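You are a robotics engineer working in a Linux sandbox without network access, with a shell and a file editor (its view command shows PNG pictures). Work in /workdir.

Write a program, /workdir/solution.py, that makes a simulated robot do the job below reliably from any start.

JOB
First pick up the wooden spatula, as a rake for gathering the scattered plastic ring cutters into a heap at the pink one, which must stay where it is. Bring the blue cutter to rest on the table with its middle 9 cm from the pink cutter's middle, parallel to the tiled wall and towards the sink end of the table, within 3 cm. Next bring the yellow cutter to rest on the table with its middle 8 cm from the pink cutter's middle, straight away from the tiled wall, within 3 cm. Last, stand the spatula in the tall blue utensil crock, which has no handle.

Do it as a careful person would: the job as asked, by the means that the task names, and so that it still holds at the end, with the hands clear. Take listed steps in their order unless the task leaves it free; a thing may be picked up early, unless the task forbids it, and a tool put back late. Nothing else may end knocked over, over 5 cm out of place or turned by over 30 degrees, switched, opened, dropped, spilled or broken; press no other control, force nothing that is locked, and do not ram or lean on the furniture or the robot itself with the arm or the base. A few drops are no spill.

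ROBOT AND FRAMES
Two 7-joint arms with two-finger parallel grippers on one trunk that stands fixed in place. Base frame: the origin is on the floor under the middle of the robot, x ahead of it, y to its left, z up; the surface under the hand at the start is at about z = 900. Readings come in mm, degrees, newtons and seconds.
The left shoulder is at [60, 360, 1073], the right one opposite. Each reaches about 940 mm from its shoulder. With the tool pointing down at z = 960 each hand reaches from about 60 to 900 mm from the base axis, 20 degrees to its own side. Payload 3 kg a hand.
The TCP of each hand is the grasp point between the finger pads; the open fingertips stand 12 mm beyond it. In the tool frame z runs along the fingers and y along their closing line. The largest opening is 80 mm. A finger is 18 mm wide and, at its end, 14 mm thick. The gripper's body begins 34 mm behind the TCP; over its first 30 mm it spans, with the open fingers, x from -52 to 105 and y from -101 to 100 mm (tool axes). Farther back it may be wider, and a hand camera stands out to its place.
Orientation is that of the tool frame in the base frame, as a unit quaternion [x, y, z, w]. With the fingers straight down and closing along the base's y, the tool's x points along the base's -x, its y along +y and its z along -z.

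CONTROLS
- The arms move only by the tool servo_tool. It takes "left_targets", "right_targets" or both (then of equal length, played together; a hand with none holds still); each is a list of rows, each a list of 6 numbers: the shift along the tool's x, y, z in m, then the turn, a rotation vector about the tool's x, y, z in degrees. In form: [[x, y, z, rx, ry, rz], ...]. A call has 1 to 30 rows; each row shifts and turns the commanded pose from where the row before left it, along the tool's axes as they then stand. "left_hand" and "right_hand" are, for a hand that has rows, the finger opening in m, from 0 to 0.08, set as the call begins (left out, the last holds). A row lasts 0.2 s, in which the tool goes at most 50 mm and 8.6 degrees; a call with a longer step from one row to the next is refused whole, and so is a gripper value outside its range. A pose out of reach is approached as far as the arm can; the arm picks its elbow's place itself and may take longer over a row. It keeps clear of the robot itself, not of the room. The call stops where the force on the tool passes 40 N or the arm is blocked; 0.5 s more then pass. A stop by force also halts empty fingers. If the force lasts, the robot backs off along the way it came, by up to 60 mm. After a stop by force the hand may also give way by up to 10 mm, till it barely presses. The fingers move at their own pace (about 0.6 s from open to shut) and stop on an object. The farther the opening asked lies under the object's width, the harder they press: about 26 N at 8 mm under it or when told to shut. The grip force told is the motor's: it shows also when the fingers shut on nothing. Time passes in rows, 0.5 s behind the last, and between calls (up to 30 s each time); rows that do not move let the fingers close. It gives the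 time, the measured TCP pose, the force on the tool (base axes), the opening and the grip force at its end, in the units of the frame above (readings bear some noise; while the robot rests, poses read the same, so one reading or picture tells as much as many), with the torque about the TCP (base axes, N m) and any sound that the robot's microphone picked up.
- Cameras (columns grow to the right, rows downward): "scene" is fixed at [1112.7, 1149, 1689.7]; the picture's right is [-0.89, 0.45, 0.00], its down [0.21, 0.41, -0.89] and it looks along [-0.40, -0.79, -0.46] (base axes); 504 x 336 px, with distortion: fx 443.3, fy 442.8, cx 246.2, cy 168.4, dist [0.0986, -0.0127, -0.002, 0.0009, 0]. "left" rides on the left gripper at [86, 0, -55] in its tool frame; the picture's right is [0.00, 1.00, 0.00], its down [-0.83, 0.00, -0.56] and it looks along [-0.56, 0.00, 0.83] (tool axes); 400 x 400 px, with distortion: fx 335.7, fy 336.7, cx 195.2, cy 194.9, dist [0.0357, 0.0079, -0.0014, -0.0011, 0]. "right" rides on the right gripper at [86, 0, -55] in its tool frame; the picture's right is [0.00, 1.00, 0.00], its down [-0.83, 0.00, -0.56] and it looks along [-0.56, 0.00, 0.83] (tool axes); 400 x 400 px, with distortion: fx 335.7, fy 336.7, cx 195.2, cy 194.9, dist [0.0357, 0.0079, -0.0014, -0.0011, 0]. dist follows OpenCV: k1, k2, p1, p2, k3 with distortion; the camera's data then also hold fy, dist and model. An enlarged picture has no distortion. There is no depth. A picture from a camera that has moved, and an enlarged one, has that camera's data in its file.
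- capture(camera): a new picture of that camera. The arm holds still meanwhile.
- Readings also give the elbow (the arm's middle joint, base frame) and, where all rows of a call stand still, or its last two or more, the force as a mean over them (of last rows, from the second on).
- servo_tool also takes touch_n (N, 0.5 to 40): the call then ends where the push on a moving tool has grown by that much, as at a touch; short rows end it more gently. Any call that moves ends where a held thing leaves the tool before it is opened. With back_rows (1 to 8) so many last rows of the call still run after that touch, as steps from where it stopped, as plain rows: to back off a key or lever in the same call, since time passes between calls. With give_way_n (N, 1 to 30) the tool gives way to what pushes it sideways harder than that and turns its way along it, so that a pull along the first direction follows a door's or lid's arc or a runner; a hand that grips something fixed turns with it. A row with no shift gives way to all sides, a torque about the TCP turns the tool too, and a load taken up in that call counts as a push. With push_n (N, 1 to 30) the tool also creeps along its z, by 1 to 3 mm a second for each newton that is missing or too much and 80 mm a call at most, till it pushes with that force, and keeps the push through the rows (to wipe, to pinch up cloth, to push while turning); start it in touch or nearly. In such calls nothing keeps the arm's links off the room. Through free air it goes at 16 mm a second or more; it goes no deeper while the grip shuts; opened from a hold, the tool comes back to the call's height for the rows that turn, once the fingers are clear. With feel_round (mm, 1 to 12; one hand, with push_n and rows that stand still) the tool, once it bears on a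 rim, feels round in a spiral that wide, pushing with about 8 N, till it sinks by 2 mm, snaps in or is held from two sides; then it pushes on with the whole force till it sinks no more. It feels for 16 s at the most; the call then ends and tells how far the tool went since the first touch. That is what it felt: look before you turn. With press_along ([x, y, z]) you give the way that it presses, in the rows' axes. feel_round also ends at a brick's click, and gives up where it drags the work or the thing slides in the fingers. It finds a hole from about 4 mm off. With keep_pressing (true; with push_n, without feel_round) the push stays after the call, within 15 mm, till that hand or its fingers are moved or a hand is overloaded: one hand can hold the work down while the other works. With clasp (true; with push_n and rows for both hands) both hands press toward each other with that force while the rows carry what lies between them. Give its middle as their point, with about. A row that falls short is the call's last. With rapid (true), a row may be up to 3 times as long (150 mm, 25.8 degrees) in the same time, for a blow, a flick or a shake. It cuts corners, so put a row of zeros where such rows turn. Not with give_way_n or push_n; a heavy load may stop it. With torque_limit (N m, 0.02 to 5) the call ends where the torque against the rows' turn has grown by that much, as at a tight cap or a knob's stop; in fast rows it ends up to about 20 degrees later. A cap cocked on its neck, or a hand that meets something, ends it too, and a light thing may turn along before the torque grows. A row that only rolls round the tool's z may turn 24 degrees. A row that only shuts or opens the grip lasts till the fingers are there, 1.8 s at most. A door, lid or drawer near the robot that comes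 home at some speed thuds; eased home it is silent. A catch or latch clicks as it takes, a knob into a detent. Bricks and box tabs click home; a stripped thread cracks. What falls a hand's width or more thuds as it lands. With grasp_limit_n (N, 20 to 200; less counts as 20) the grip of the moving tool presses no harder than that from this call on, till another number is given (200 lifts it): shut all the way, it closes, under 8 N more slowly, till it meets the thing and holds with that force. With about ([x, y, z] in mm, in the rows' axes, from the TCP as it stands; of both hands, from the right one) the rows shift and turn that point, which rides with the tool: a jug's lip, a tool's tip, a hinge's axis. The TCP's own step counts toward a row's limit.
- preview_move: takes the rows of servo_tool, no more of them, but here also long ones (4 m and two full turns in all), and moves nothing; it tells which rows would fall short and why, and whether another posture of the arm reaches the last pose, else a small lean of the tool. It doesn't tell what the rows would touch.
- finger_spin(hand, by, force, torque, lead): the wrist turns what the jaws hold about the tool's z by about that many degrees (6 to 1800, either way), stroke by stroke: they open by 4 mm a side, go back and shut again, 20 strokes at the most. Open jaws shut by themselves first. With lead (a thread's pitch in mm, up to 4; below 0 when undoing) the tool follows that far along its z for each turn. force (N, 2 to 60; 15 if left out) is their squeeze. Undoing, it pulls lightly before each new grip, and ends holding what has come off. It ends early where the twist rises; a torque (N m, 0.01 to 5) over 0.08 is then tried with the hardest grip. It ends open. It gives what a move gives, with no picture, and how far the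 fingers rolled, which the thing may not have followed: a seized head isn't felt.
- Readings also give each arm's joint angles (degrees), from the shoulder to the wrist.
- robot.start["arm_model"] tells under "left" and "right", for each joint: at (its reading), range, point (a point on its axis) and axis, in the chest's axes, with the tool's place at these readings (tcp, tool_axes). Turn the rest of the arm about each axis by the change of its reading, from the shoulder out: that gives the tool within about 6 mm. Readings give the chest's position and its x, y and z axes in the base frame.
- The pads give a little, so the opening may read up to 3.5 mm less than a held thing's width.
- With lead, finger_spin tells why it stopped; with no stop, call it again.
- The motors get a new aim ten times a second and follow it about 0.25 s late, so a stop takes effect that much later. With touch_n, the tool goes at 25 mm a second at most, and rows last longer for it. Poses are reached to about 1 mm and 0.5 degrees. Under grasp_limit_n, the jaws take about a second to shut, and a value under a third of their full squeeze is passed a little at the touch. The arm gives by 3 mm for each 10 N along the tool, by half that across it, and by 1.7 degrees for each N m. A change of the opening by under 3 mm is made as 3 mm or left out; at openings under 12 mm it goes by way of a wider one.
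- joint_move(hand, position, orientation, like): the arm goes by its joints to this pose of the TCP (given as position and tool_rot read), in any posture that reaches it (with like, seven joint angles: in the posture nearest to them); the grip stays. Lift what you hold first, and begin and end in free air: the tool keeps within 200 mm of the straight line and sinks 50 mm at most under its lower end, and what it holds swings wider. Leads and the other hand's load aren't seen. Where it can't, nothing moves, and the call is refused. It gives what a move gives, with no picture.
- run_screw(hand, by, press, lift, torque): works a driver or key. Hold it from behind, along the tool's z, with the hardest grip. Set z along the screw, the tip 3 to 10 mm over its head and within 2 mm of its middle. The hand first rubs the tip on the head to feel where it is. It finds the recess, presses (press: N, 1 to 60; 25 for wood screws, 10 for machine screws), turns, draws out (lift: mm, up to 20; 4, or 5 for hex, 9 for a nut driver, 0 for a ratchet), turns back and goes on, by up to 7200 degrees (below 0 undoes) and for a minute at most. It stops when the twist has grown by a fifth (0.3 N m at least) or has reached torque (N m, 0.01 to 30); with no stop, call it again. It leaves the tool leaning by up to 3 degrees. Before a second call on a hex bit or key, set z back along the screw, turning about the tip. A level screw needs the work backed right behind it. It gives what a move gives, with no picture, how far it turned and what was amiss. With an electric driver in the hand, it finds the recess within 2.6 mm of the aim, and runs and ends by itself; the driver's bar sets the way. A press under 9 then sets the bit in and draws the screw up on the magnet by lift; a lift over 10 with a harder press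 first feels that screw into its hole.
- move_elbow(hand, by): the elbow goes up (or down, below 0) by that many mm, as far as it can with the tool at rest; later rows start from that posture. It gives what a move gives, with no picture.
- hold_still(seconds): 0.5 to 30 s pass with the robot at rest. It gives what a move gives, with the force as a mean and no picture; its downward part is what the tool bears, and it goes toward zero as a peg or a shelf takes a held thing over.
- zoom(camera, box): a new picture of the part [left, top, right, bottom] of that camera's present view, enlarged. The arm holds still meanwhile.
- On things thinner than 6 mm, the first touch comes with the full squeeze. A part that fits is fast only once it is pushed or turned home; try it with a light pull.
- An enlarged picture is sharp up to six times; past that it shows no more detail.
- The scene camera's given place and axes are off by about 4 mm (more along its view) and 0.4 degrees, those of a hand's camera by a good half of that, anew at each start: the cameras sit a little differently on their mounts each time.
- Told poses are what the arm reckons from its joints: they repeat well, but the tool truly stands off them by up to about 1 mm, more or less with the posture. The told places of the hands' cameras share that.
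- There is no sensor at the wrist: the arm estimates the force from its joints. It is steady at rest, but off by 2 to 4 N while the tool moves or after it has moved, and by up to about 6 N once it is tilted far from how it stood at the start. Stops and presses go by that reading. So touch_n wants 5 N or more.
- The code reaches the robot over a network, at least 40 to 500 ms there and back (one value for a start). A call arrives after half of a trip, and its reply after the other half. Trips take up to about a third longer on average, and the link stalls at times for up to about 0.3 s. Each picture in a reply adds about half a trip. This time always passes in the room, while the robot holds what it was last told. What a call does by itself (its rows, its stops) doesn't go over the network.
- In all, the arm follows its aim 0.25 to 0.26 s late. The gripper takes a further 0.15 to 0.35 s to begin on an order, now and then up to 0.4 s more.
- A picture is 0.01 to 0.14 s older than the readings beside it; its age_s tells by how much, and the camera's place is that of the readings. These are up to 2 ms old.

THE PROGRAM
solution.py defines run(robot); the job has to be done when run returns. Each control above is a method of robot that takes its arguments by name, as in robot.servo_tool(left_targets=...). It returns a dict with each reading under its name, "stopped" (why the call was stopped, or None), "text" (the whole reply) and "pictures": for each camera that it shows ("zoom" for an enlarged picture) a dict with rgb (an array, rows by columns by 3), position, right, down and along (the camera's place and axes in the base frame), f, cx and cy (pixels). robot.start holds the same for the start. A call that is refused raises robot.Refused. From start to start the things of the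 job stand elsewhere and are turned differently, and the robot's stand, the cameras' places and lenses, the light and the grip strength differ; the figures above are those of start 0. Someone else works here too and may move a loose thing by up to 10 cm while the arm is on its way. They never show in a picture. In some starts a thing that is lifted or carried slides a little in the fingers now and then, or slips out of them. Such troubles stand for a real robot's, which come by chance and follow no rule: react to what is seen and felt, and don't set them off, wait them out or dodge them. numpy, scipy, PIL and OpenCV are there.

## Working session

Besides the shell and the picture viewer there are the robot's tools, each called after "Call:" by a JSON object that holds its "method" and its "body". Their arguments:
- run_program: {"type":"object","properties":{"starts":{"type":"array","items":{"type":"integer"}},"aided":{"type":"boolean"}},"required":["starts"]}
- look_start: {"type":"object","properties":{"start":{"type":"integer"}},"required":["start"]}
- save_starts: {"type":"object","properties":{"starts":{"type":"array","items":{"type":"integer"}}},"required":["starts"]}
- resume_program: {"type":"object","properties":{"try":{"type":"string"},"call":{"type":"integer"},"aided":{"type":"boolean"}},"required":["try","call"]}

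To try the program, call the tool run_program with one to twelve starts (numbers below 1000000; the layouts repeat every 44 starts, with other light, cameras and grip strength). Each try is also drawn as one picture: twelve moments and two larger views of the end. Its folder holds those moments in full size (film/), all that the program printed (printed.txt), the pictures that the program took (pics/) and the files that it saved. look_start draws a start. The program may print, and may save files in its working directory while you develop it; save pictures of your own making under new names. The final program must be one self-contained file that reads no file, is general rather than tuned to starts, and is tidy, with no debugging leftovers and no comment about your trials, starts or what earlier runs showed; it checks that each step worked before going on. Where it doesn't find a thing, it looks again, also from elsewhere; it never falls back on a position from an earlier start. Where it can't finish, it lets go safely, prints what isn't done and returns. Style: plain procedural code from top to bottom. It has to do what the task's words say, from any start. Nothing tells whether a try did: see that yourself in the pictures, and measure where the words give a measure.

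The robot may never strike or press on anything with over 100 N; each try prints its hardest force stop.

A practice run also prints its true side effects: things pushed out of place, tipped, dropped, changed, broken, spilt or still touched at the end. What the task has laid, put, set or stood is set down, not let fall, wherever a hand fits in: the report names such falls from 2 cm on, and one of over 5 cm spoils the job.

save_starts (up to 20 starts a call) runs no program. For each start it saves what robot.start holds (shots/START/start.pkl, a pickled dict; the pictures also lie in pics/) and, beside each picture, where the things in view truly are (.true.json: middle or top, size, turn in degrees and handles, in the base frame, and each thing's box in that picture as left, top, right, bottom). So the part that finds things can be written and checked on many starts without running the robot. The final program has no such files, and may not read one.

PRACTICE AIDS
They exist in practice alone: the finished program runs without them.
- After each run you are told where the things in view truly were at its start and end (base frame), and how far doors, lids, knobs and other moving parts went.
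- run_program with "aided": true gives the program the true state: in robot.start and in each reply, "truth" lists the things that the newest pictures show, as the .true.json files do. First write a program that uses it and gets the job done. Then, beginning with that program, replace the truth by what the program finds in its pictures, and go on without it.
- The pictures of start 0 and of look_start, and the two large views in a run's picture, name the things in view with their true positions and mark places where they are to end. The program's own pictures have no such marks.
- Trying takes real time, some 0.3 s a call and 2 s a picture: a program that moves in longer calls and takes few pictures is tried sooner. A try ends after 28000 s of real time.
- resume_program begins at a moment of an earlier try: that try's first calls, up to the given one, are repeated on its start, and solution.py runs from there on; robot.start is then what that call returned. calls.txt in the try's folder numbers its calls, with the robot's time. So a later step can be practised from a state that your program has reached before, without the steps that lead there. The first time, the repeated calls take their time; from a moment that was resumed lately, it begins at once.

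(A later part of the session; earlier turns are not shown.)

```bash
cd /workdir; cat src/c_move.py src/d_look.py
```

```text
# ---------------------------------------------------------------- arms

def tool_frames(poses):
    heading, pitch = poses[..., 3], poses[..., 4]
    return np.stack([-direction(heading, pitch), direction(heading + 90), direction(heading, pitch - 90)], -1)


def hand_pose(job, hand):
    frame = Rotation.from_quat(job["reading"][hand + "_tool_rot"]).as_matrix()
    heading = azimuth(frame[:, 1]) - 90
    pitch = np.degrees(np.arctan2(frame[:, 2] @ direction(heading), -frame[2, 2]))
    return np.r_[job["reading"][hand + "_position"], heading, pitch]


def held(poses, grips):
    """Tip, axis and cross direction of the spatula in a hand."""
    heading, pitch = poses[..., 3], poses[..., 4]
    reach, slant, roll = grips[..., :1], grips[..., 1], np.radians(grips[..., 2:])
    axis = direction(heading, pitch - 90 - slant)
    across = np.cos(roll) * direction(heading + 90) + np.sin(roll) * direction(heading, pitch - slant)
    return poses[..., :3] + PADS * direction(heading, pitch - 90) + reach * axis, axis, across


def tip_shift(poses, grip):
    """What to add to a hand's poses to have them name the place of the spatula's tip, if it holds one."""
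    shift = np.zeros_like(poses)
    if grip is not None:
        shift[..., :3] = held(poses, grip)[0] - poses[..., :3]
    return shift


def arm_chain(job, hand, joints):
    """Tool position, tool frame, joint points and joint axes for rows of joint angles."""
    arm = job["arms"][hand]
    turn, shift = np.tile(np.eye(3), (len(joints), 1, 1)), np.array(job["reading"]["chest position"])
    points, axes = [], []
    for point, axis, angle in zip(arm["point"], arm["axis"], np.radians(joints - arm["at"]).T):
        points.append(turn @ point + shift)
        axes.append(turn @ axis)
        turn = turn @ Rotation.from_rotvec(np.outer(angle, axis)).as_matrix()
        shift = points[-1] - turn @ point
    return turn @ arm["tcp"] + shift, turn @ arm["tool_axes"].T, np.stack(points, 1), np.stack(axes, 1)


def solve(job, hand, joints, poses, rounds=4, elbow=1.0):
    """The nearest joint angles that bring the hand to poses, and by how much they miss; elbow weighs its sway."""
    frames, ease = tool_frames(poses), np.array([1, 1, elbow, 1, 1, 1, 1])[:, None]
    for _ in range(rounds):
        position, frame, points, axes = arm_chain(job, hand, joints)
        turn = Rotation.from_matrix(frames @ frame.transpose(0, 2, 1)).as_rotvec()
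        error = np.hstack([(poses[:, :3] - position) / 300, turn])
        effect = ease * np.concatenate([np.cross(axes, position[:, None] - points) / 300, axes], 2)
        step = ease * effect @ np.linalg.solve(effect.transpose(0, 2, 1) @ effect + 2e-3 * np.eye(6), error[..., None])
        joints = np.clip(joints + np.clip(np.degrees(step[..., 0]), -25, 25), *job["arms"][hand]["range"].T)
    return joints, 300 * np.linalg.norm(error, axis=1)


def plain_posture(job, hand, poses):
    """Joint angles with the elbow up that bring the hand to poses, and by how much they miss."""
    arm = job["arms"][hand]
    sense, middle = arm["axis"][0, 2], arm["range"][6].mean()
    joints = np.tile([0.0, 0, 0, 95, 0, 90, 0], (len(poses), 1))
    joints[:, 0] = sense * azimuth(poses[:, :3] - WRIST_BACK * tool_frames(poses)[..., 2] - arm["shoulder"])
    joints[:, 6] = middle + wrap(joints[:, 0] - sense * poses[:, 3] - middle)
    return solve(job, hand, joints, poses, 12, 0.2)


def track(job, hand, joints, paths):
    """The joint angles along paths of poses, and the worst miss."""
    angles, worst = [], 0.0
    for poses in paths.transpose(1, 0, 2):
        joints, miss = solve(job, hand, joints, poses)
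        angles.append(joints)
        worst = np.maximum(worst, miss)
    return np.stack(angles, 1), worst


def strain(job, hand, joints):
    """0 for an easy posture; 1 or more near a joint's stop, with the arm stretched or the wrist straight."""
    low, high = job["arms"][hand]["range"].T
    room = np.minimum(joints - low, high - joints).min(-1)
    return np.maximum.reduce([(28 - room) / 22, (55 - joints[..., 3]) / 22, (35 - joints[..., 5]) / 30,
                              np.zeros_like(room)])


def stretch(job, hand, poses):
    """The least distance from the shoulder to the wrist with the hand in these poses."""
    fingers = tool_frames(poses)[..., 2]
    offset = poses[..., :3] - WRIST_BACK * fingers - job["arms"][hand]["shoulder"]
    return np.hypot((offset * fingers).sum(-1), np.linalg.norm(np.cross(offset, fingers), axis=-1) - WRIST_ASIDE)


def tool_balls(places, frames, grip):
    """Centres and radii of the balls round a hand and what it holds; the spatula's two ends come last."""
    balls = HAND_BALLS
    if grip is not None:
        tip, axis, across = held(np.zeros(5), grip)
        wood = tip - SPATULA_BALLS[:, :1] * axis + SPATULA_BALLS[:, 1:2] * across
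        balls = np.vstack([balls, np.c_[wood @ tool_frames(np.zeros(5)), SPATULA_BALLS[:, 2]]])
    return places[..., None, :] + balls[:, :3] @ frames.swapaxes(-1, -2), balls[:, 3]


def posed_balls(poses, grip=None):
    return tool_balls(poses[..., :3], tool_frames(poses), grip)


def body_balls(job, hand, joints, grip):
    """The balls round a whole arm, from the shoulder to what the hand holds."""
    places, frames, points, _ = arm_chain(job, hand, joints.reshape(-1, 7))
    centres, radii = tool_balls(places, frames, grip)
    centres = np.concatenate([ARM_BALLS[:, :3] @ points[:, (1, 3, 4)], centres], 1)
    return centres.reshape(*joints.shape[:-1], -1, 3), np.r_[ARM_BALLS[:, 3], radii]


def resting_balls(job, hand):
    joints = np.array([job["reading"][hand + "_joint angles"]])
    return body_balls(job, hand, joints, job["grip"] if job["holder"] == hand else None)


def clearance(job, centres, radii, skip=None):
    """The least gap between balls and the things on the counter or along the wall."""
    gap = np.full(centres.shape[:-1], 500.0)
    height = centres[..., 2]
    if job["counter"] is not None:
        gap = np.maximum(FREE_DEPTH - counter_depth(job["counter"], centres),
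                         np.minimum(height - CLUTTER_TOP, CUPBOARD_BOTTOM - height))
    for name, foot in job["things"].items():
        if name != skip:
            beside, above = level_distance(centres, foot) - SHAPE[name][0], height - TABLE - SHAPE[name][1]
            gap = np.minimum(gap, np.where((beside > 0) & (above > 0), np.hypot(beside, above),
                                           np.maximum(beside, above)))
    return (gap - radii).min(-1)


def shoulder_gap(job, centres, radii):
    """The least gap between balls and the posts that carry the arms."""
    return np.min([segment_distance(centres, arm["shoulder"], arm["shoulder"] * (1, 1, 0)) - SHOULDER_ROOM - radii
                   for arm in job["arms"].values()], (0, -1))


def ball_gap(centres, radii, other_centres, other_radii):
    """The least gap between each set of balls and all balls of the other arm."""
    others = other_centres.reshape(-1, 3)
    square = (centres ** 2).sum(-1)[..., None] + (others ** 2).sum(-1) - 2 * centres @ others.T
    return (np.sqrt(np.maximum(square, 0)) - radii[:, None] - np.resize(other_radii, len(others))).min((-2, -1))


def fall_risk(job, centres):
    """0 where a spatula that left the fingers would lie on the counter, clear of the pink cutter; else up to 1."""
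    tip, back = centres[..., -1, :], unit(centres[..., -2, :] - centres[..., -1, :]) * (1, 1, 0)
    back = unit(back) * np.clip(np.linalg.norm(back, axis=-1, keepdims=True) / 0.25, 0, 1)
    scatter = 50 + 0.3 * (tip[..., 2] - TABLE) + 110 * (1 - np.linalg.norm(back, axis=-1))
    off = np.clip(0.5 - counter_margin(job["counter"], tip + 120 * back) / (2 * scatter), 0, 1)
    near_pink = segment_distance(job["things"]["pink"][:2], tip[..., :2], (tip + LENGTH * back)[..., :2])
    return np.maximum(off, 0.3 * np.clip((80 - near_pink) / 40, 0, 1))


def fill_in(routes, count):
    """Routes with each leg cut into steps, without their first waypoint."""
    return np.concatenate([np.linspace(routes[:, leg], routes[:, leg + 1], count + 1, axis=1)[:, 1:]
                           for leg in range(routes.shape[1] - 1)], 1)


def close_to(poses, pose, distance, turn):
    return (level_distance(poses, pose) < distance) & (np.abs(wrap(poses[..., 3:] - pose[3:])).max(-1) < turn)


def try_routes(job, hand, routes, swung, grip, touching, busy):
    """Think routes through: what they cost on top (endless if they fail), and the joint angles on the way.

    A route runs from where the hand is up to a level, across to above its first stop, then through its stops.
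    Where swung is set, the arm goes across by its joints and ends in its plain posture.
    """
    now = np.tile(job["reading"][hand + "_joint angles"], (len(routes), 1))
    paths = fill_in(routes, 4)
    paths -= tip_shift(paths, grip)
    rising, miss = track(job, hand, now, paths[:, 1:4:2])
    kept, plain = solve(job, hand, rising[:, -1], paths[:, 7], 6), plain_posture(job, hand, paths[:, 7])
    over = np.where(swung[:, None], plain[0], kept[0])
    working, later_miss = track(job, hand, over, paths[:, 8:])
    angles = np.concatenate([rising, np.linspace(rising[:, -1], over, 21, axis=1)[:, 1:], working], 1)
    miss = np.maximum.reduce([miss, np.where(swung, plain[1], kept[1]), later_miss])
    strains = strain(job, hand, working).max(1)

    centres, radii = body_balls(job, hand, np.concatenate([now[:, None], angles], 1), grip)
    gaps = np.hstack([clearance(job, centres[:, :-4], radii), clearance(job, centres[:, -4:], radii, touching)])
    gaps = np.minimum(gaps, shoulder_gap(job, centres[..., 2:, :], radii[2:]) + 10)
    gaps[:, :23] = np.minimum(gaps[:, :23], (centres[:, :23, :, 2] - radii).min(-1) - TABLE - 10)
    if busy is not None:
        gaps = np.minimum(gaps, ball_gap(centres, radii, *resting_balls(job, OTHER[hand])) - 10)
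        gaps[:, -1] = np.minimum(gaps[:, -1], ball_gap(centres[:, -1], radii, *busy) - 30)
    gaps[:, :9] += max(0.0, 6 - gaps[0, 0]) * np.clip(np.linspace(1.6, 0, 9), 0, 1)

    seconds = np.abs(over - rising[:, -1]).max(1) / 42
    costs = seconds + 4 * strains + np.maximum(14 - gaps[:, 5:].min(1), 0) / 2
    if grip is not None:
        costs += 5 * seconds * fall_risk(job, centres[:, 3:23]).mean(1)
    TRACE.append(("why", len(routes), (miss < 4).sum(), (gaps.min(1) > 4).sum(), (strains < 1).sum()))
    return np.where((miss < 4) & (gaps.min(1) > 4) & (strains < 1), costs, np.inf), angles


def plan(job, hand, stops, costs, levels, grip=None, touching=None, busy=None):
    """The cheapest move through one row of stops that the arm can make clear of everything, or None.

    Costs are in seconds.  With a grip, the stops name the spatula's tip.  The last leg may touch the thing
    named by touching.  With busy, the move keeps off the other arm and ends clear of the balls in busy.
    """
    start = hand_pose(job, hand)
    start += tip_shift(start, grip)
    poses = stops - tip_shift(stops, grip)
    centres, radii = posed_balls(poses, grip)
    costs = costs + direction(stops[:, -1, 3]) @ job["bias"]
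    costs += sum(15 * close_to(stops[:, 0], stop, 50, 20) for stop in job["failed"][hand])
    if grip is not None:
        costs += 20 * fall_risk(job, centres[:, -2:]).mean(1)
    possible = (np.isfinite(costs) & (stretch(job, hand, poses).max(1) < ARM_LENGTH)
                & (clearance(job, centres, radii, touching).min(1) > 4))
    if busy is not None:
        possible &= ball_gap(centres[:, -1], radii, *busy) > 30

    near = close_to(stops[:, 0], start, 45, 25)
    choices = np.r_[np.flatnonzero(possible & near), np.flatnonzero(possible)]
    swung = np.tile(np.arange(len(choices)) >= (possible & near).sum(), len(levels))
    choices, levels = np.tile(choices, len(levels)), np.repeat(levels, len(choices))
    routes = np.concatenate([np.tile(start, (len(choices), 2, 1)), stops[choices, :1], stops[choices]], 1)
    routes[:, 1:3, 2] = np.maximum(routes[:, 1:3, 2], levels[:, None])
    routes[:, 2:, 3] += (start[3] + wrap(routes[:, 2, 3] - start[3]) - routes[:, 2, 3])[:, None]
    costs = costs[choices] + 1.5 * swung + (routes[:, 1:3, 2] - routes[:, (0, 3), 2]).sum(1) / 150
    least = costs + np.abs(routes[:, 2, 3] - start[3]) / 90

    order, move = np.argsort(least), None
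    for count, batch in enumerate(order[begin:begin + 50] for begin in range(0, min(len(order), 700), 50)):
        if move is not None and least[batch[0]] > move["cost"] - count:
            break
        extra, angles = try_routes(job, hand, routes[batch], swung[batch], grip, touching, busy)
        best = np.argmin(costs[batch] + extra)
        index = batch[best]
        if costs[index] + extra[best] < (np.inf if move is None else move["cost"]):
            move = {"route": routes[index, 1:], "choice": choices[index], "cost": costs[index] + extra[best],
                    "swing": angles[best, 21] if swung[index] else None,
                    "balls": body_balls(job, hand, angles[best, 1::2], grip)}
            TRACE.append(("q", angles[best, -1]))
    return move


def follow(job, hand, route, grip=None, step=44.0, **options):
    """Take the hand through waypoints (of the spatula's tip, with a grip); true if it got to the last."""
    pose = hand_pose(job, hand)
    route = np.vstack([pose + tip_shift(pose, grip), route])
    route[:, 3] = np.unwrap(route[:2, 3], period=360)[1] + np.r_[wrap(route[0, 3] - route[1, 3]),
                                                                 route[1:, 3] - route[1, 3]]
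    dense = fill_in(route[None], 20)[0]
    dense = np.vstack([pose, dense - tip_shift(dense, grip)])
    dense[0, 3] = route[0, 3]
    moves = np.diff(dense, axis=0)
    effort = np.maximum(np.linalg.norm(moves[:, :3], axis=1) / step, np.linalg.norm(moves[:, 3:], axis=1) / 7.6)
    poses = []
    for leg, shares in enumerate(effort.reshape(-1, 20)):
        if shares.sum() > 0.02 or not poses and leg == len(route) - 2:
            spent = np.r_[0, np.cumsum(shares)]
            marks = np.linspace(0, spent[-1], 2 + int(spent[-1]))[1:]
            poses += list(np.transpose([np.interp(marks, spent, part) for part in dense[20 * leg:20 * leg + 21].T]))
    poses = np.array(poses)
    now = Rotation.from_quat(job["reading"][hand + "_tool_rot"])
    roll = (now.inv() * Rotation.from_matrix(tool_frames(pose))).as_rotvec(degrees=True)
    shares = np.linspace(0, 1, 1 + int((np.linalg.norm(roll) + 7.1) / 8))
    levelling = (now * Rotation.from_rotvec(np.outer(shares, roll), degrees=True)).as_matrix()
    frames, poses = np.vstack([levelling, tool_frames(poses)]), np.vstack([np.tile(pose, (len(shares), 1)), poses])
    shifts = np.einsum("nij,ni->nj", frames[:-1], np.diff(poses[:, :3], axis=0))
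    turns = Rotation.from_matrix(frames[:-1].transpose(0, 2, 1) @ frames[1:]).as_rotvec(degrees=True)
    rows = np.hstack([shifts / 1000, turns]).tolist()
    for begin in range(0, len(rows), 30):
        job["reading"] = job["robot"].servo_tool(**{hand + "_targets": rows[begin:begin + 30]}, **options)
        if job["reading"]["stopped"]:
            return False
    miss = hand_pose(job, hand) - poses[-1]
    return np.linalg.norm(miss[:3]) < 8 and np.abs(wrap(miss[3:])).max() < 4


def swing(job, hand, joints):
    """Take the arm straight to joint angles, in parts if the hand's way is much curved; true if it got there."""
    line = np.linspace(job["reading"][hand + "_joint angles"], joints, 13)
    places, frames, _, _ = arm_chain(job, hand, line)
    curved = (segment_distance(places, places[0], places[-1]).max() > 160
              or places[:, 2].min() < min(places[0, 2], places[-1, 2]) - 35)
    for index in (4, 8, 12) if curved else (12,):
        try:
            job["reading"] = job["robot"].joint_move(hand=hand, position=places[index].tolist(), like=line[index].tolist(),
                                                     orientation=Rotation.from_matrix(frames[index]).as_quat().tolist())
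        except job["robot"].Refused:
            return False
        if job["reading"]["stopped"]:
            return False
    return True


def travel(job, hand, move, stops, grip=None):
    """Make a planned move as far as so many of its stops; true if the hand got there."""
    rise, route = move["route"][:1], move["route"][1:2 + stops]
    pose = hand_pose(job, hand)
    if move["swing"] is None:
        arrived = follow(job, hand, np.vstack([rise, route]), grip)
    else:
        arrived = rise[0, 2] < (pose + tip_shift(pose, grip))[2] + 3 or follow(job, hand, rise, grip)
        arrived = arrived and swing(job, hand, move["swing"])
        if arrived and np.ptp(route, axis=0).max() > 1:
            arrived = follow(job, hand, route, grip)
    if not arrived and (grip is None or holds_something(job, hand)):
        job["failed"][hand].append(move["route"][2])
        follow(job, hand, hand_pose(job, hand)[None])
    return arrived


def set_fingers(job, hand, opening):
    job["reading"] = job["robot"].servo_tool(**{hand + "_targets": [[0.0] * 6] * 3, hand + "_hand": opening / 1000})


def holds_something(job, hand):
    return 5 < job["reading"][hand + "_gripper_width"] < 25 and job["reading"][hand + "_grip_force"] > 5


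# ---------------------------------------------------------------- looking

def capture(job, camera):
    picture = job["robot"].capture(camera=camera)["pictures"][camera]
    return develop(picture, camera, job["shifts"].get(camera, (0, 0)))


def nearer_hand(job, point):
    return min(OTHER, key=lambda hand: level_distance(job["arms"][hand]["shoulder"], point))


def camera_places(poses):
    return poses[..., :3] + tool_frames(poses) @ CAMERA


def spatula_points(blade):
    """The parts of a held spatula that a camera has to see."""
    tip, axis, _ = blade
    return [tip - 15 * axis, tip - 60 * axis, tip - 150 * axis]


def aim_camera(job, hand, points, busy=None, blade=None, avoid=()):
    """Bring a free hand to where its camera sees the points, unless it does already; true if it moved.

    busy is the planned move of the other arm, blade the spatula as it is to be seen, and avoid lists
    camera places that were tried before.
    """
    points = np.array(points, float)
    shoulder = job["arms"][hand]["shoulder"]
    places = np.stack(np.meshgrid(np.arange(200, 760, 90.0), np.sign(shoulder[1]) * np.arange(-230, 680, 100),
                                  TABLE + np.arange(280, 600, 100)), -1).reshape(-1, 3)
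    lines = unit((points.min(0) + points.max(0)) / 2 - places)
    poses = np.c_[0 * places, azimuth(lines), np.degrees(np.arcsin(lines[:, 2])) + 96 - CAMERA_PITCH]
    poses[:, :3] = places - camera_places(poses)
    poses = np.vstack([hand_pose(job, hand), poses[poses[:, 0] > 230]])

    cameras, heading, pitch = camera_places(poses)[:, None], poses[:, 3:4], poses[:, 4:] + CAMERA_PITCH
    sight = unit(points - cameras)
    ahead = np.maximum((sight * direction(heading, pitch - 90)).sum(-1), 0.01)
    side, low = ((sight * axis).sum(-1) / ahead for axis in (direction(heading + 90), direction(heading, pitch)))
    framed = (np.abs(side) < 0.47) & (low > -0.47) & ((low < 0.2) | (low < 0.42) & (np.abs(side) < 0.2))

    centres, radii = resting_balls(job, OTHER[hand]) if busy is None else busy["balls"]
    screens = centres[-3::2] if len(centres) > 1 else centres
    screen_radii = np.tile(radii + 8, len(screens))
    screens = screens.reshape(-1, 3)
    crock = job["things"].get("crock")
    if crock is not None and level_distance(points, crock).min() > SHAPE["crock"][0]:
        screens, screen_radii = np.vstack([screens, crock + 50 * UP, crock + 120 * UP]), np.r_[screen_radii, 80, 80]
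    gaps = segment_distance(screens, cameras[:, :, None], (points - 30 * sight)[:, :, None]) - screen_radii
    costs = 8.0 * (~framed).sum(1) + 5.0 * (gaps.min(-1) < 0).sum(1)
    costs += np.linalg.norm(points - cameras, axis=-1).mean(1) / 120 + 6 * np.maximum(0.65 + sight[..., 2].mean(1), 0)
    if blade is not None:
        tip, axis, across = blade
        line = unit(tip - cameras[:, 0])
        face = np.cross(axis, across)
        facing = line @ face
        costs += 25 * np.maximum(0.42 - np.abs(line @ across), 0) + 30 * np.maximum(0.45 - np.abs(facing), 0)
        costs += 8 * np.maximum(np.sign(facing) * face[2], 0)
    for place in avoid:
        alike = (unit(points.mean(0) - cameras[:, 0]) @ unit(points.mean(0) - place))
        costs += 12 * np.clip((alike - 0.6) / 0.4, 0, 1)
    costs += np.maximum(np.abs(wrap(poses[:, 3] - azimuth(poses[:, :3] - shoulder))) - 70, 0) / 30
    costs += np.maximum(-np.sign(shoulder[1]) * poses[:, 1], 0) / 80
    costs[0] -= 1.5

    move = plan(job, hand, poses[:, None], costs, [0, TABLE + 480], busy=(centres, radii))
    if move is None or move["choice"] == 0 and move["swing"] is None:
        return False
    travel(job, hand, move, 1)
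    return True


def note_things(job, views):
    """Take over the places of the round things that the views show, and tell which these are.

    If the pink cutter has moved while the spatula was nowhere near it, it now belongs at its new place.
    """
    seen = {name: find_round(views, name, job["counter"]) for name in SHAPE}
    seen = {name: foot for name, foot in seen.items() if foot is not None}
    if "pink" in seen:
        if job["pink_home"] is not None and not job["near_pink"]:
            shift = seen["pink"] - job["things"]["pink"]
            job["pink_home"] = job["pink_home"] + shift * (np.linalg.norm(shift) > LEEWAY)
        job["near_pink"] = False
    job["things"].update(seen)
    return set(seen)


def search_spots(job, last_seen, find):
    """Where to look for a thing: where it was, where the fixed camera shows it, then along the counter."""
    counter = job["counter"]
    if last_seen is not None:
        yield np.r_[last_seen[:2], TABLE]
    for spot in (find([capture(job, "scene")]), last_seen):
        if spot is not None:
            yield np.r_[spot[:2], TABLE]
    for back in range(120, 1200, 260):
        yield (counter["origin"] + (counter["end"] - back) * counter["sinkward"]
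               + (counter["front"] - FREE_DEPTH / 2) * counter["away"])


def free_hand(job, spot):
    return nearer_hand(job, spot) if job["holder"] is None else OTHER[job["holder"]]


def look_for(job, name):
    """Look for a round thing until it is seen."""
    tried = []
    for spot in search_spots(job, job["things"].get(name), lambda views: find_round(views, name)):
        hand = free_hand(job, spot)
        aim_camera(job, hand, [spot, spot + SHAPE[name][1] * UP], avoid=tried[-1:])
        view = capture(job, hand)
        if name in note_things(job, [view]):
            return
        tried.append(view["position"])
    raise GiveUp(f"the {name} {'cutter' if name in RINGS else 'for the spatula'} is not to be seen")


def look_for_spatula(job):
    """Where the spatula lies, from two sides if it can be seen so; None if it stands in the crock."""
    for spot in search_spots(job, job["spatula"], lambda views: find_spatula(views, {})[0]):
        views, points, hand = [], spot + 130 * direction(np.arange(0, 360, 90)), nearer_hand(job, spot)
        for _ in range(3):
            aim_camera(job, hand, points, avoid=[view["position"] for view in views])
            views.append(capture(job, hand))
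            seen = note_things(job, views[-1:])
            place, sure = find_spatula(views, job["things"])
            if place is None:
                if "crock" in seen and wood_in_crock(views[-1], job["things"]["crock"]):
                    return None
                break
            job["spatula"] = place
            if sure:
                return place
            tip, axis, _ = lying(place[None])
            points = np.vstack([tip, tip - LENGTH * axis])
        if place is not None:
            return place
    raise GiveUp("the spatula is not to be seen on the counter")


def survey(job):
    """Find the wall, the counter's edges, the cutters and the crock, and correct the hands' cameras."""
    pictures = job["reading"]["pictures"]
    views = [develop(pictures[hand], hand) for hand in OTHER]
    scene = develop(pictures["scene"], "scene")
    for count, (ahead, aside, heading, pitch) in enumerate(SURVEY):
        for hand, side in (("left", 1), ("right", -1)):
            follow(job, hand, np.array([[ahead, side * aside, TABLE + 500, side * heading, pitch]]))
            views.append(capture(job, hand))
        pink = find_round(views, "pink") if count else None
        if pink is not None:
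            job["counter"] = find_counter(views, pink, find_wall(views + [scene]))
        if job["counter"] is not None:
            break
    else:
        raise GiveUp("the pink cutter or the counter's edges are not to be seen")
    for name in set(SHAPE) - note_things(job, views):
        look_for(job, name)

    for hand in OTHER:
        tried = []
        for _ in range(3):
            aim_camera(job, hand, [job["things"]["pink"]], avoid=tried)
            views.append(capture(job, hand))
            tried.append(views[-1]["position"])
        park(job, hand)
    job["shifts"] = camera_shifts(views, job["counter"])
    for view in views:
        view["lens"][:2, 2] += job["shifts"][view["camera"]]
    note_things(job, views)
    job["survey"], job["spatula"] = views, find_spatula(views, job["things"])[0]


def park(job, hand):
    """Take a free hand up and to its own side; true if it got there."""
    side = np.sign(job["arms"][hand]["shoulder"][1])
    stops = np.array([[[ahead, side * aside, TABLE + 450, 0, 0]] for ahead in (380, 480) for aside in (380, 480)], float)
    move = plan(job, hand, stops, np.zeros(len(stops)), [0, TABLE + 400], busy=resting_balls(job, OTHER[hand]))
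    return move is not None and travel(job, hand, move, 1)


def watch(job):
    """Measure the grip and the things that are due through the free hand's camera; true if the grip was seen."""
    hand, tried, missing = job["holder"], [], job["due"] | {"grip"}
    for _ in range(5):
        view = capture(job, OTHER[hand])
        missing -= note_things(job, [view])
        grip = find_grip(view, hand_pose(job, hand), job["grip"])
        if grip is not None:
            job["grip"] = grip
            missing.discard("grip")
        if not missing:
            return True
        blade = held(hand_pose(job, hand), job["grip"])
        points = spatula_points(blade) + [job["things"][name] + SHAPE[name][1] / 2 * UP for name in missing - {"grip"}]
        tried.append(view["position"])
        if not aim_camera(job, OTHER[hand], points[0 if "grip" in missing or len(tried) == 1 else 3:], None,
                          blade if "grip" in missing else None, tried):
            job["reading"] = job["robot"].hold_still(seconds=0.5)
        if not holds_something(job, hand):
            return False
    for name in missing - {"grip"}:
        look_for(job, name)
    return "grip" not in missing
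```

```bash
cd /workdir; cat src/e_job.py src/z_debug.py
```

```text
# ---------------------------------------------------------------- picking up and laying down

def grasp_poses(places, grips):
    """Hand poses that take lying spatulas with the given grips."""
    tip, axis, _ = lying(places)
    ahead = grips[:, 1] > 0
    heading = places[:, 2] + np.where(ahead, 180, 0)
    pitch = np.where(ahead, grips[:, 1] - 90 - places[:, 3], grips[:, 1] + 90 + places[:, 3])
    return np.c_[tip - grips[:, :1] * axis - 4 * direction(heading, pitch - 90), heading, pitch]


def raised(poses, heights):
    return poses[..., None, :] + np.outer(heights, (0, 0, 1, 0, 0))


def pick_up(job, place):
    """Take the spatula by its handle, slanted and near the end if there is room for that."""
    grips = np.array([(reach, slant, 0) for reach in (243, 225, 205, 170, 135, 105, 85)
                      for slant in (50, 60, 75, 90, -90, -110, -130)], float)
    poses = grasp_poses(np.tile(place, (len(grips), 1)), grips)
    grips, poses = grips[np.abs(poses[:, 4]) < 42], poses[np.abs(poses[:, 4]) < 42]
    costs = (BEST_GRIP[0] - grips[:, 0]) / 8 + np.abs(grips[:, 1] - BEST_GRIP[1]).clip(0, 50) / 3
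    for hand in (job["taker"], OTHER[job["taker"]]):
        move = plan(job, hand, raised(poses, (110, 45, 0)), costs, [0, TABLE + 260])
        if move is not None:
            break
    else:
        raise GiveUp("neither hand can get at the spatula")

    tip, axis, _ = lying(place[None])
    job["grip"] = grips[move["choice"]]
    blade = [part[0] for part in held(move["route"][-1:] + (0, 0, 70, 0, 0), job["grip"])]
    make_way(job, OTHER[hand], [tip[0], tip[0] - 100 * axis[0], *spatula_points(blade)], move, blade)
    set_fingers(job, hand, 48)
    if not travel(job, hand, move, 2):
        return
    views = [capture(job, camera) for camera in OTHER]
    now = search(lambda trials: np.mean([lying_misfit(view, trials, 6.0) for view in views], 0), place, [8, 8, 2, 0.1])
    match = max(1 - lying_misfit(view, now[None], 4.0)[0] for view in views)
    TRACE.append(("hover", now - place, match))
    if match < 0.3 or level_distance(now, place) > 10 or abs(now[2] - place[2]) > 4:
        follow(job, hand, move["route"][2:3] + (0, 0, 100, 0, 0))
        return

    grasp = move["route"][-1]
    follow(job, hand, grasp[None], step=5.0, touch_n=TOUCH)
    if hand_pose(job, hand)[2] < grasp[2] + 12:
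        follow(job, hand, raised(hand_pose(job, hand), [0.8]))
        set_fingers(job, hand, 0)
    follow(job, hand, raised(hand_pose(job, hand), [75]), step=20.0)
    job["near_pink"] = True
    if holds_something(job, hand):
        job["holder"], job["due"] = hand, set()
    else:
        set_fingers(job, hand, 80)


def in_the_way(job, hand, move):
    return ball_gap(*resting_balls(job, hand), *move["balls"]) < 15


def make_way(job, hand, points, move, blade):
    """Bring the free hand out of the way of a planned move, to where it can watch it."""
    aim_camera(job, hand, points, move, blade)
    if in_the_way(job, hand, move):
        park(job, hand)


def bare(job, points):
    """Which points some picture of the survey has shown as bare, dark counter."""
    seen = np.zeros(points.shape[:-1], bool)
    for view in job["survey"]:
        dark = (view["hsv"][..., 2] < 0.45) & (view["hsv"][..., 1] < 0.35)
        dark[len(dark) * 2 // 3:] = False
        seen |= sample(view, dark, points)[0] > 0.5
    return seen


def lay_down(job, taker):
    """Lay the spatula on a free spot from which the taker can pick it up well; true if there is one."""
    hand, grip, counter = job["holder"], job["grip"], job["counter"]
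    back, depth, yaw = (part.reshape(-1, 1) for part in np.meshgrid(np.arange(130, 800, 65), np.arange(110, 450, 65),
                                                                    np.arange(0, 360, 30)))
    middles = (counter["origin"] + (counter["end"] - back) * counter["sinkward"]
               + (counter["front"] - depth) * counter["away"])
    places = np.c_[middles[:, :2], yaw, 0 * yaw]
    outlines = spatula_outline(*lying(places))
    margins = counter_margin(counter, outlines).min(1)
    retake = grasp_poses(places, np.tile(BEST_GRIP, (len(places), 1)))
    free = ((margins > 25) & (bare(job, outlines).mean(1) > 0.9) & (clearance(job, outlines, 0) > 25)
            & (clearance(job, *posed_balls(retake)) > 15))
    places, retake = places[free], retake[free]
    if not len(places):
        return False

    joints, miss = plain_posture(job, taker, retake)
    costs = np.where(miss < 4, 12 * strain(job, taker, joints), 30) - np.minimum(margins[free], 100) / 40
    poses = grasp_poses(places, np.tile(grip, (len(places), 1)))
    poses[:, 4] = poses[:, 4].clip(-41, 41)
    stops = raised(poses, (60, 30, 0))
    move = plan(job, hand, stops + tip_shift(stops, grip), costs, CARRY, grip)
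    if move is None:
        return False
    make_way(job, OTHER[hand], [np.r_[places[move["choice"], :2], TABLE]], move, None)
    job["taker"] = taker
    if travel(job, hand, move, 2, grip):
        follow(job, hand, move["route"][-1:], grip, step=5.0, touch_n=TOUCH)
        if hand_pose(job, hand)[2] < poses[move["choice"], 2] + 20:
            set_fingers(job, hand, 48)
            job["holder"], job["spatula"] = None, places[move["choice"]]
            follow(job, hand, raised(hand_pose(job, hand), [120]))
            set_fingers(job, hand, 80)
    return True


# ---------------------------------------------------------------- raking

def goals(job):
    counter, pink = job["counter"], job["things"]["pink"]
    return {"pink": job["pink_home"], "blue": pink + 91 * counter["sinkward"], "yellow": pink + 82 * counter["away"]}


def next_ring(job):
    """The first cutter that is not yet where it belongs, or else one that is in its way, and where to take it."""
    for ring, goal in goals(job).items():
        if level_distance(job["things"][ring], goal) <= (LEEWAY if ring in job["placed"] else CLOSE_ENOUGH):
            job["placed"].add(ring)
            continue
        job["placed"].discard(ring)
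        for other in RINGS[RINGS.index(ring) + 1:]:
            room = SHAPE[ring][0] + SHAPE[other][0]
            if level_distance(job["things"][other], goal) < room + 5:
                return other, goal + (room + 45) * unit(job["things"][other] - goal)
        return ring, goal
    return None, None


def push_costs(job, ring, starts, ends):
    """What straight pushes of a cutter cost, in mm; endless where it or the blade behind it has no room."""
    radius = SHAPE[ring][0]
    heading = unit(ends - starts)
    behind, side = starts - (radius + STANDOFF) * heading, 28 * np.cross(UP, heading)
    costs = np.linalg.norm(ends - starts, axis=-1) + 110
    for name, foot in job["things"].items():
        if name != ring:
            touching = radius + SHAPE[name][0]
            gap = segment_distance(foot, starts, ends) - touching
            end_gap = np.minimum(level_distance(starts, foot), level_distance(ends, foot)) - touching
            costs += np.where(gap < np.minimum(10, end_gap - 1), np.inf, 6 * np.maximum(np.minimum(35, end_gap) - gap, 0))
            costs += np.where(segment_distance(foot, behind - side, behind + side) < SHAPE[name][0] + 9, np.inf, 0)
    return costs


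def ring_ways(job, ring, goal):
    """The best few places to push a cutter to next, on its way round the others, and what each costs extra."""
    here = job["things"][ring]
    spots = np.vstack([(centre + np.multiply.outer(distances, direction(np.arange(0, 360, 15)))).reshape(-1, 3)
                       for centre, distances in ((goal, (45, 90, 140, 200)), (here, (50, 100)))])
    roomy = (counter_margin(job["counter"], spots) > min(50, counter_margin(job["counter"], here)))
    spots = np.vstack([goal, spots[roomy & (clearance(job, spots[:, None] + 17 * UP, SHAPE[ring][0], ring) > 25)]])
    costs = push_costs(job, ring, spots[:, None], spots)
    to_go = np.r_[0, np.full(len(spots) - 1, np.inf)]
    for _ in range(4):
        to_go = np.minimum(to_go, (costs + to_go).min(1))
    totals = push_costs(job, ring, here, spots) + to_go
    totals[1:] += np.where(level_distance(spots[1:], here) < 30, np.inf, 0)
    ways = []
    for index in np.argsort(totals):
        if totals[index] < totals.min() + 150 and all(abs(wrap(azimuth(spots[index] - here) - azimuth(way - here))) > 11
                                                      for way, _ in ways):
            ways.append((spots[index], totals[index] - totals.min()))
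    return ways[:7]


def plan_push(job, ring, goal):
    """One stroke of the blade: with its tip or a face leading, or sweeping with a side edge."""
    here, radius, slant = job["things"][ring], SHAPE[ring][0], job["grip"][1]
    stops, costs = [], []
    for way, extra in ring_ways(job, ring, goal):
        length, ahead = level_distance(way, here), unit(way - here)
        if level_distance(way, goal) < 1 and length > 55:
            length -= 25
        length /= np.ceil(length / STROKE)
        bearing = azimuth(ahead)
        holds = [(bearing + turn, sign * trail, -(radius + 2 + 27 * np.tan(np.radians(max(-trail, 0)))) * ahead,
                  max(-trail, 0) / 10)
                 for turn, sign in ((0, 1), (180, -1)) for trail in (-28, -18, 0, 18, 33, 48, 62)]
        holds += [(bearing + turn, lean, np.sign(lean) * 22 * direction(bearing + turn) - (radius + 28) * ahead, 1.5)
                  for turn in (90, -90) for lean in (-60, 60)]
        for heading, lean, contact, awkward in holds:
            if -45 < lean + slant < 85 and abs(lean + slant) < 85:
                start = here + contact - STANDOFF * ahead
                tips = start + HOVER * UP, start + SKIM * UP, here + contact + length * ahead + SKIM * UP
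                stops.append([np.r_[tip, heading, lean + slant] for tip in tips])
                costs.append(extra / 25 + awkward)
    return plan(job, job["holder"], np.array(stops), np.array(costs), CARRY, job["grip"], ring) if stops else None


def tip_pose(job):
    pose = hand_pose(job, job["holder"])
    return pose + tip_shift(pose, job["grip"])


def approach(job, move, name, points, stops):
    """Set both hands for a planned move on a thing; true only if nothing had to move and the thing was just seen."""
    hand, grip = job["holder"], job["grip"]
    seen, job["due"] = name in job["due"], {name}
    if move["swing"] is None and not in_the_way(job, OTHER[hand], move):
        return seen
    start = move["route"][-2]
    blade = held(start - tip_shift(start, grip), grip)
    make_way(job, OTHER[hand], spatula_points(blade) + points, move, blade)
    if move["swing"] is not None and holds_something(job, hand):
        travel(job, hand, move, stops, grip)
    return False


def rake(job, ring, goal):
    """Bring the blade behind a cutter or, once it has been seen there, push; false if there is no way."""
    hand, grip, foot = job["holder"], job["grip"], job["things"][ring]
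    move = plan_push(job, ring, goal)
    if move is None:
        return False
    hover, start, end = move["route"][-3:]
    stroke = end[:3] - start[:3]
    if not approach(job, move, ring, [foot + 25 * UP, foot + stroke + 25 * UP, end[:3] + 40 * UP], 1):
        return True

    sliding = np.linspace(tip_pose(job), start, 5)
    if sliding[0, 2] > TABLE + 22 or clearance(job, *posed_balls(sliding - tip_shift(sliding, grip), grip))[1:].min() < 2:
        if not follow(job, hand, np.array([np.r_[sliding[0, :2], hover[2], sliding[0, 3:]], hover]), grip):
            job["failed"][hand].append(hover)
            return True
        if not follow(job, hand, start[None], grip, step=5.0, touch_n=TOUCH):
            if not holds_something(job, hand):
                return True
            start[2] = end[2] = tip_pose(job)[2] + 4
            if start[2] > TABLE + 24:
                job["failed"][hand].append(hover)
                follow(job, hand, hover[None], grip)
                return True
    job["near_pink"] |= segment_distance(job["things"]["pink"][:2], start[:2], end[:2]) < 160
    if not follow(job, hand, np.array([start, end, end - np.r_[14 * unit(stroke), 0, 0]]), grip, step=14.0):
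        job["failed"][hand].append(hover)
    return True


# ---------------------------------------------------------------- the crock

def plan_insertion(job):
    """Up to the crock's rim, over its mouth, and down to its floor while the spatula straightens."""
    grip, crock = job["grip"], job["things"]["crock"]
    height = SHAPE["crock"][1]
    heading, lean, swing = (part.ravel() for part in np.meshgrid(np.arange(0, 360, 15.0),
                                                                 (-20, -13, -5, 5, 13, 20), (1, 1.8)))
    mouth = crock + (height + 30) * UP
    beside = (tip_pose(job)[:3] - crock) * (1, 1, 0)
    beside = mouth + unit(beside) * np.clip(2 * (np.linalg.norm(beside) - 40), 0, 115)
    foot = crock + height / 2 * np.tan(np.radians(lean))[:, None] * direction(heading) + 2 * UP
    stops = np.stack([np.c_[np.broadcast_to(tip, foot.shape), heading, grip[1] + tilt]
                      for tip, tilt in ((beside, swing * lean), (mouth, swing * lean), (foot, lean))], 1)
    room = clearance(job, *posed_balls(stops[:, 2] - tip_shift(stops[:, 2], grip)))
    sight = azimuth(crock - job["arms"][OTHER[job["holder"]]]["shoulder"])
    costs = (np.abs(lean * np.sign(grip[1]) + 13) / 12 + 3 * (swing - 1)
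             - 2.5 * np.abs(np.sin(np.radians(2 * (heading - sight)))))
    costs[(room < 10) | (np.abs(stops[:, 1, 4]) > 105)] = np.inf
    return plan(job, job["holder"], stops, costs, CARRY, grip, "crock")


def stand_in_crock(job):
    """Bring the blade over the crock or, once it has been seen there, set it down inside; false if there is no way."""
    hand, grip, crock = job["holder"], job["grip"], job["things"]["crock"]
    height = SHAPE["crock"][1]
    move = plan_insertion(job)
    if move is None:
        return False
    hover, bottom = move["route"][-2:]
    if not approach(job, move, "crock", [crock + 30 * UP, crock + height * UP], 2):
        return True
    if level_distance(tip_pose(job), hover) > 40 or tip_pose(job)[2] < TABLE + height + 10:
        travel(job, hand, move, 2, grip)
        return True

    if follow(job, hand, hover[None], grip):
        follow(job, hand, bottom[None], grip, step=5.0, touch_n=TOUCH)
    if not holds_something(job, hand):
        return True
    note_things(job, [capture(job, OTHER[hand])])
    if tip_pose(job)[2] > TABLE + 35 or level_distance(tip_pose(job), job["things"]["crock"]) > SHAPE["crock"][0]:
        follow(job, hand, hover[None], grip, step=20.0)
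        return True
    follow(job, hand, raised(hand_pose(job, hand), [1.5]))
    set_fingers(job, hand, 55)
    job["holder"], job["spatula"] = None, crock
    pose = hand_pose(job, hand)
    clear = pose - np.r_[100 * tool_frames(pose)[:, 2], 0, 0]
    follow(job, hand, np.array([clear]), step=12.0)
    follow(job, hand, raised(clear, [100]))
    set_fingers(job, hand, 80)
    return True


# ---------------------------------------------------------------- the job

def recover(job):
    """The spatula has left the fingers: note about where it fell, and take the hand up and away."""
    hand = job["holder"]
    tip, axis, _ = held(hand_pose(job, hand), job["grip"])
    job["spatula"] = tip - 130 * unit(axis * (1, 1, 0))
    job["holder"], job["near_pink"] = None, True
    set_fingers(job, hand, 80)
    pose = hand_pose(job, hand)
    follow(job, hand, raised(pose, [max(TABLE + 330 - pose[2], 30)]))
    for ring in RINGS:
        look_for(job, ring)


def work(job):
    """Look, do the next small thing that is needed, and look again, until the spatula stands in the crock."""
    survey(job)
    job["taker"], job["pink_home"] = nearer_hand(job, job["things"]["crock"]), job["things"]["pink"]
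    idle, to_go, dead_ends = 0, 0.0, 0
    for _ in range(MOST_STEPS):
        # When the cutters get no further, all plans lean towards another heading for a while.
        before, to_go = to_go, sum(level_distance(job["things"][ring], goal) for ring, goal in goals(job).items())
        idle = 0 if abs(to_go - before) > 10 else idle + 1
        if idle == 0:
            job["failed"] = {hand: stops[-1:] for hand, stops in job["failed"].items()}
        if idle % 8 == 0:
            job["bias"] = min(idle / 4, 6) * direction(RANDOM.uniform(0, 360))

        if job["holder"] is None:
            place = look_for_spatula(job)
            if place is None:
                return
            pick_up(job, place)
            continue
        sure = holds_something(job, job["holder"]) and watch(job)
        if not holds_something(job, job["holder"]):
            recover(job)
            continue
        ring, goal = next_ring(job)
        if ring is None and job["due"] not in (set(RINGS), {"crock"}):
            job["due"] = set(RINGS)
            continue
        if sure and abs(job["grip"][2]) < 35 and (rake(job, ring, goal) if ring else stand_in_crock(job)):
            continue
        dead_ends = dead_ends + 1 if idle > 2 else 1
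        taker = nearer_hand(job, job["things"][ring or "crock"])
        if not lay_down(job, OTHER[taker] if dead_ends % 3 == 0 else taker):
            raise GiveUp("there is no way on with this grip, and no room to lay the spatula down")
    raise GiveUp("too many steps were needed")


def let_go(job):
    """Put down the spatula if a hand still has it."""
    hand = job["holder"]
    if hand is not None and holds_something(job, hand):
        lay_down(job, hand)


def run(robot):
    arms = {hand: {key: np.array(value, float) for key, value in robot.start["arm_model"][hand].items()}
            for hand in OTHER}
    for arm in arms.values():
        arm["axis"], arm["shoulder"] = unit(arm["axis"]), arm["point"][1] + robot.start["chest position"]
    job = {"robot": robot, "reading": robot.start, "arms": arms, "shifts": {}, "counter": None, "things": {},
           "holder": None, "grip": None, "spatula": None, "placed": {"pink"}, "due": set(), "failed": {"left": [], "right": []},
           "pink_home": None, "near_pink": False, "bias": np.zeros(3)}
    try:
        work(job)
        for ring in RINGS:
            look_for(job, ring)
        for hand in OTHER:
            park(job, hand)
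        print("The spatula stands in the crock.")
        for ring, goal in goals(job).items():
            print(f"The {ring} cutter is {level_distance(job['things'][ring], goal):.0f} mm from its place.")
    except (GiveUp, robot.Refused) as trouble:
        let_go(job)
        print(f"Not finished: {trouble}.")

# ---- debugging harness
import builtins, time, traceback, pickle
np.set_printoptions(precision=0, suppress=True, linewidth=220)
LOG = open('log.txt', 'w'); JOB = {}; WHY = []; GRIPS = []; LAST = {}; TRUTH = {}
def log(*a):
    j = JOB.get('j'); builtins.print(f"{j['reading']['clock']:6.1f}" if j else '', *a, file=LOG, flush=True)
def _wrap(name, show):
    f = globals()[name]
    def g(*a, **k):
        if a and isinstance(a[0], dict) and 'robot' in a[0]: JOB['j'] = a[0]
        t = time.process_time(); show(None, a, k, None)
        r = f(*a, **k); show(time.process_time() - t, a, k, r); return r
    globals()[name] = g
def _enter(name, text=lambda a: ''):
    _wrap(name, lambda t, a, k, r: log('==', name, text(a)) if t is None else None)
def _after(name, text):
    _wrap(name, lambda t, a, k, r: None if t is None else log('  ', name, f'{t:.2f}s', text(a, k, r)))
for n in ('survey', 'recover', 'look_for_spatula', 'stand_in_crock', 'let_go'): _enter(n)
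_enter('look_for', lambda a: a[1]); _enter('lay_down', lambda a: a[1]); _enter('pick_up', lambda a: a[1]); _enter('park', lambda a: a[1])
_enter('rake', lambda a: f"{a[1]} at {a[0]['things'][a[1]][:2]} off {level_distance(a[0]['things'][a[1]], a[2]):.0f} pink {a[0]['things']['pink'][:2]}")
def _fol(a, k, r):
    j, h = a[0], a[1]; R = j['reading']
    return f"{h} {'ok' if r else 'FAIL'} to {np.array(a[2])[-1]} at {hand_pose(j, h)} q {np.array(R[h + '_joint angles'])} F {np.array(R[h + '_contact_force'])} w {R[h + '_gripper_width']} {'touch' if 'touch_n' in k else ''} {(R['stopped'] or '')[:70]} {R.get('heard') or ''}"
_after('follow', _fol)
_after('swing', lambda a, k, r: _fol((a[0], a[1], hand_pose(a[0], a[1])[None]), k, r) + f' dq {np.array(a[0]["reading"][a[1] + "_joint angles"]) - a[2]}')
_after('plan', lambda a, k, r: f"{a[1]} n={len(a[2])} " + ('NONE' if r is None else f"#{r['choice']} cost {r['cost']:.1f} {'near' if r['swing'] is None else 'swing'} lvl {r['route'][1, 2]:.0f} end {r['route'][-1]} q {LAST['q'][-1]}") + f" why {[[int(v) for v in x] for x in WHY[:3]]}{WHY.clear() or ''}")
_after('camera_shifts', lambda a, k, r: {h: np.round(v, 1).tolist() for h, v in r.items()})
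_after('find_counter', lambda a, k, r: r and f"away {azimuth(r['away']):.1f} end {r['end']} front {r['front']} origin {r['origin']}")
_after('find_spatula', lambda a, k, r: f"{len(a[0])} views {r}")
_after('wood_in_crock', lambda a, k, r: r)
_after('note_things', lambda a, k, r: ' '.join(f"{n}{a[0]['things'][n][:2]}" for n in sorted(r)))
def _grip(a, k, r):
    t = [x for x in TRACE if x[0] == 'grip'][-1]; s = f"{'ok' if r is not None else 'NONE'} {t[1]} blade {t[2]:.2f} all {t[3]:.2f}"
    T = TRUTH.get('wooden spatula')
    GRIPS.append(dict(LAST, lens=a[0]['lens'].copy(), pose=a[1], prior=a[2], fit=t[1:], truth=T, things=dict(JOB['j']['things']), clock=JOB['j']['reading']['clock']))
    if T and r is not None:
        tip, axis, _ = held(a[1], r); s += f" centre err {tip - axis * LENGTH / 2 - T['centre']}"
    return s
_after('find_grip', _grip)
class _Trace(list):
    def append(s, x):
        if x[0] in ('hover', 'wall', 'edge'): log('   trace', *x)
        if x[0] == 'grip': s[:] = [x]
        if x[0] == 'q': LAST['q'] = x[1]
        if x[0] == 'why': WHY.append(x[1:])
TRACE = _Trace()
class _Robot:
    def __init__(s, r): s.r = r; s.start = r.start; s.Refused = r.Refused; s.n = 0
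    def __getattr__(s, name):
        def call(**k):
            s.n += 1
            try: r = getattr(s.r, name)(**k)
            except s.Refused as e: log('   REFUSED', name, str(e)[:200]); raise
            if name == 'capture':
                p = r['pictures'][k['camera']]; LAST.update(camera=k['camera'], pic={**p, 'rgb': cv2.imencode('.png', p['rgb'])[1]})
                log('   capture', k['camera'], 'call', s.n); TRUTH.clear(); TRUTH.update({t['name']: t for t in r.get('truth') or []})
            return r
        return call
_run = run
def run(robot):
    try: _run(_Robot(robot))
    except Exception: log(traceback.format_exc()); builtins.print(traceback.format_exc()[-600:])
    pickle.dump(GRIPS, open('grips.pkl', 'wb'))
    builtins.print('clock', JOB['j']['reading']['clock'])
```

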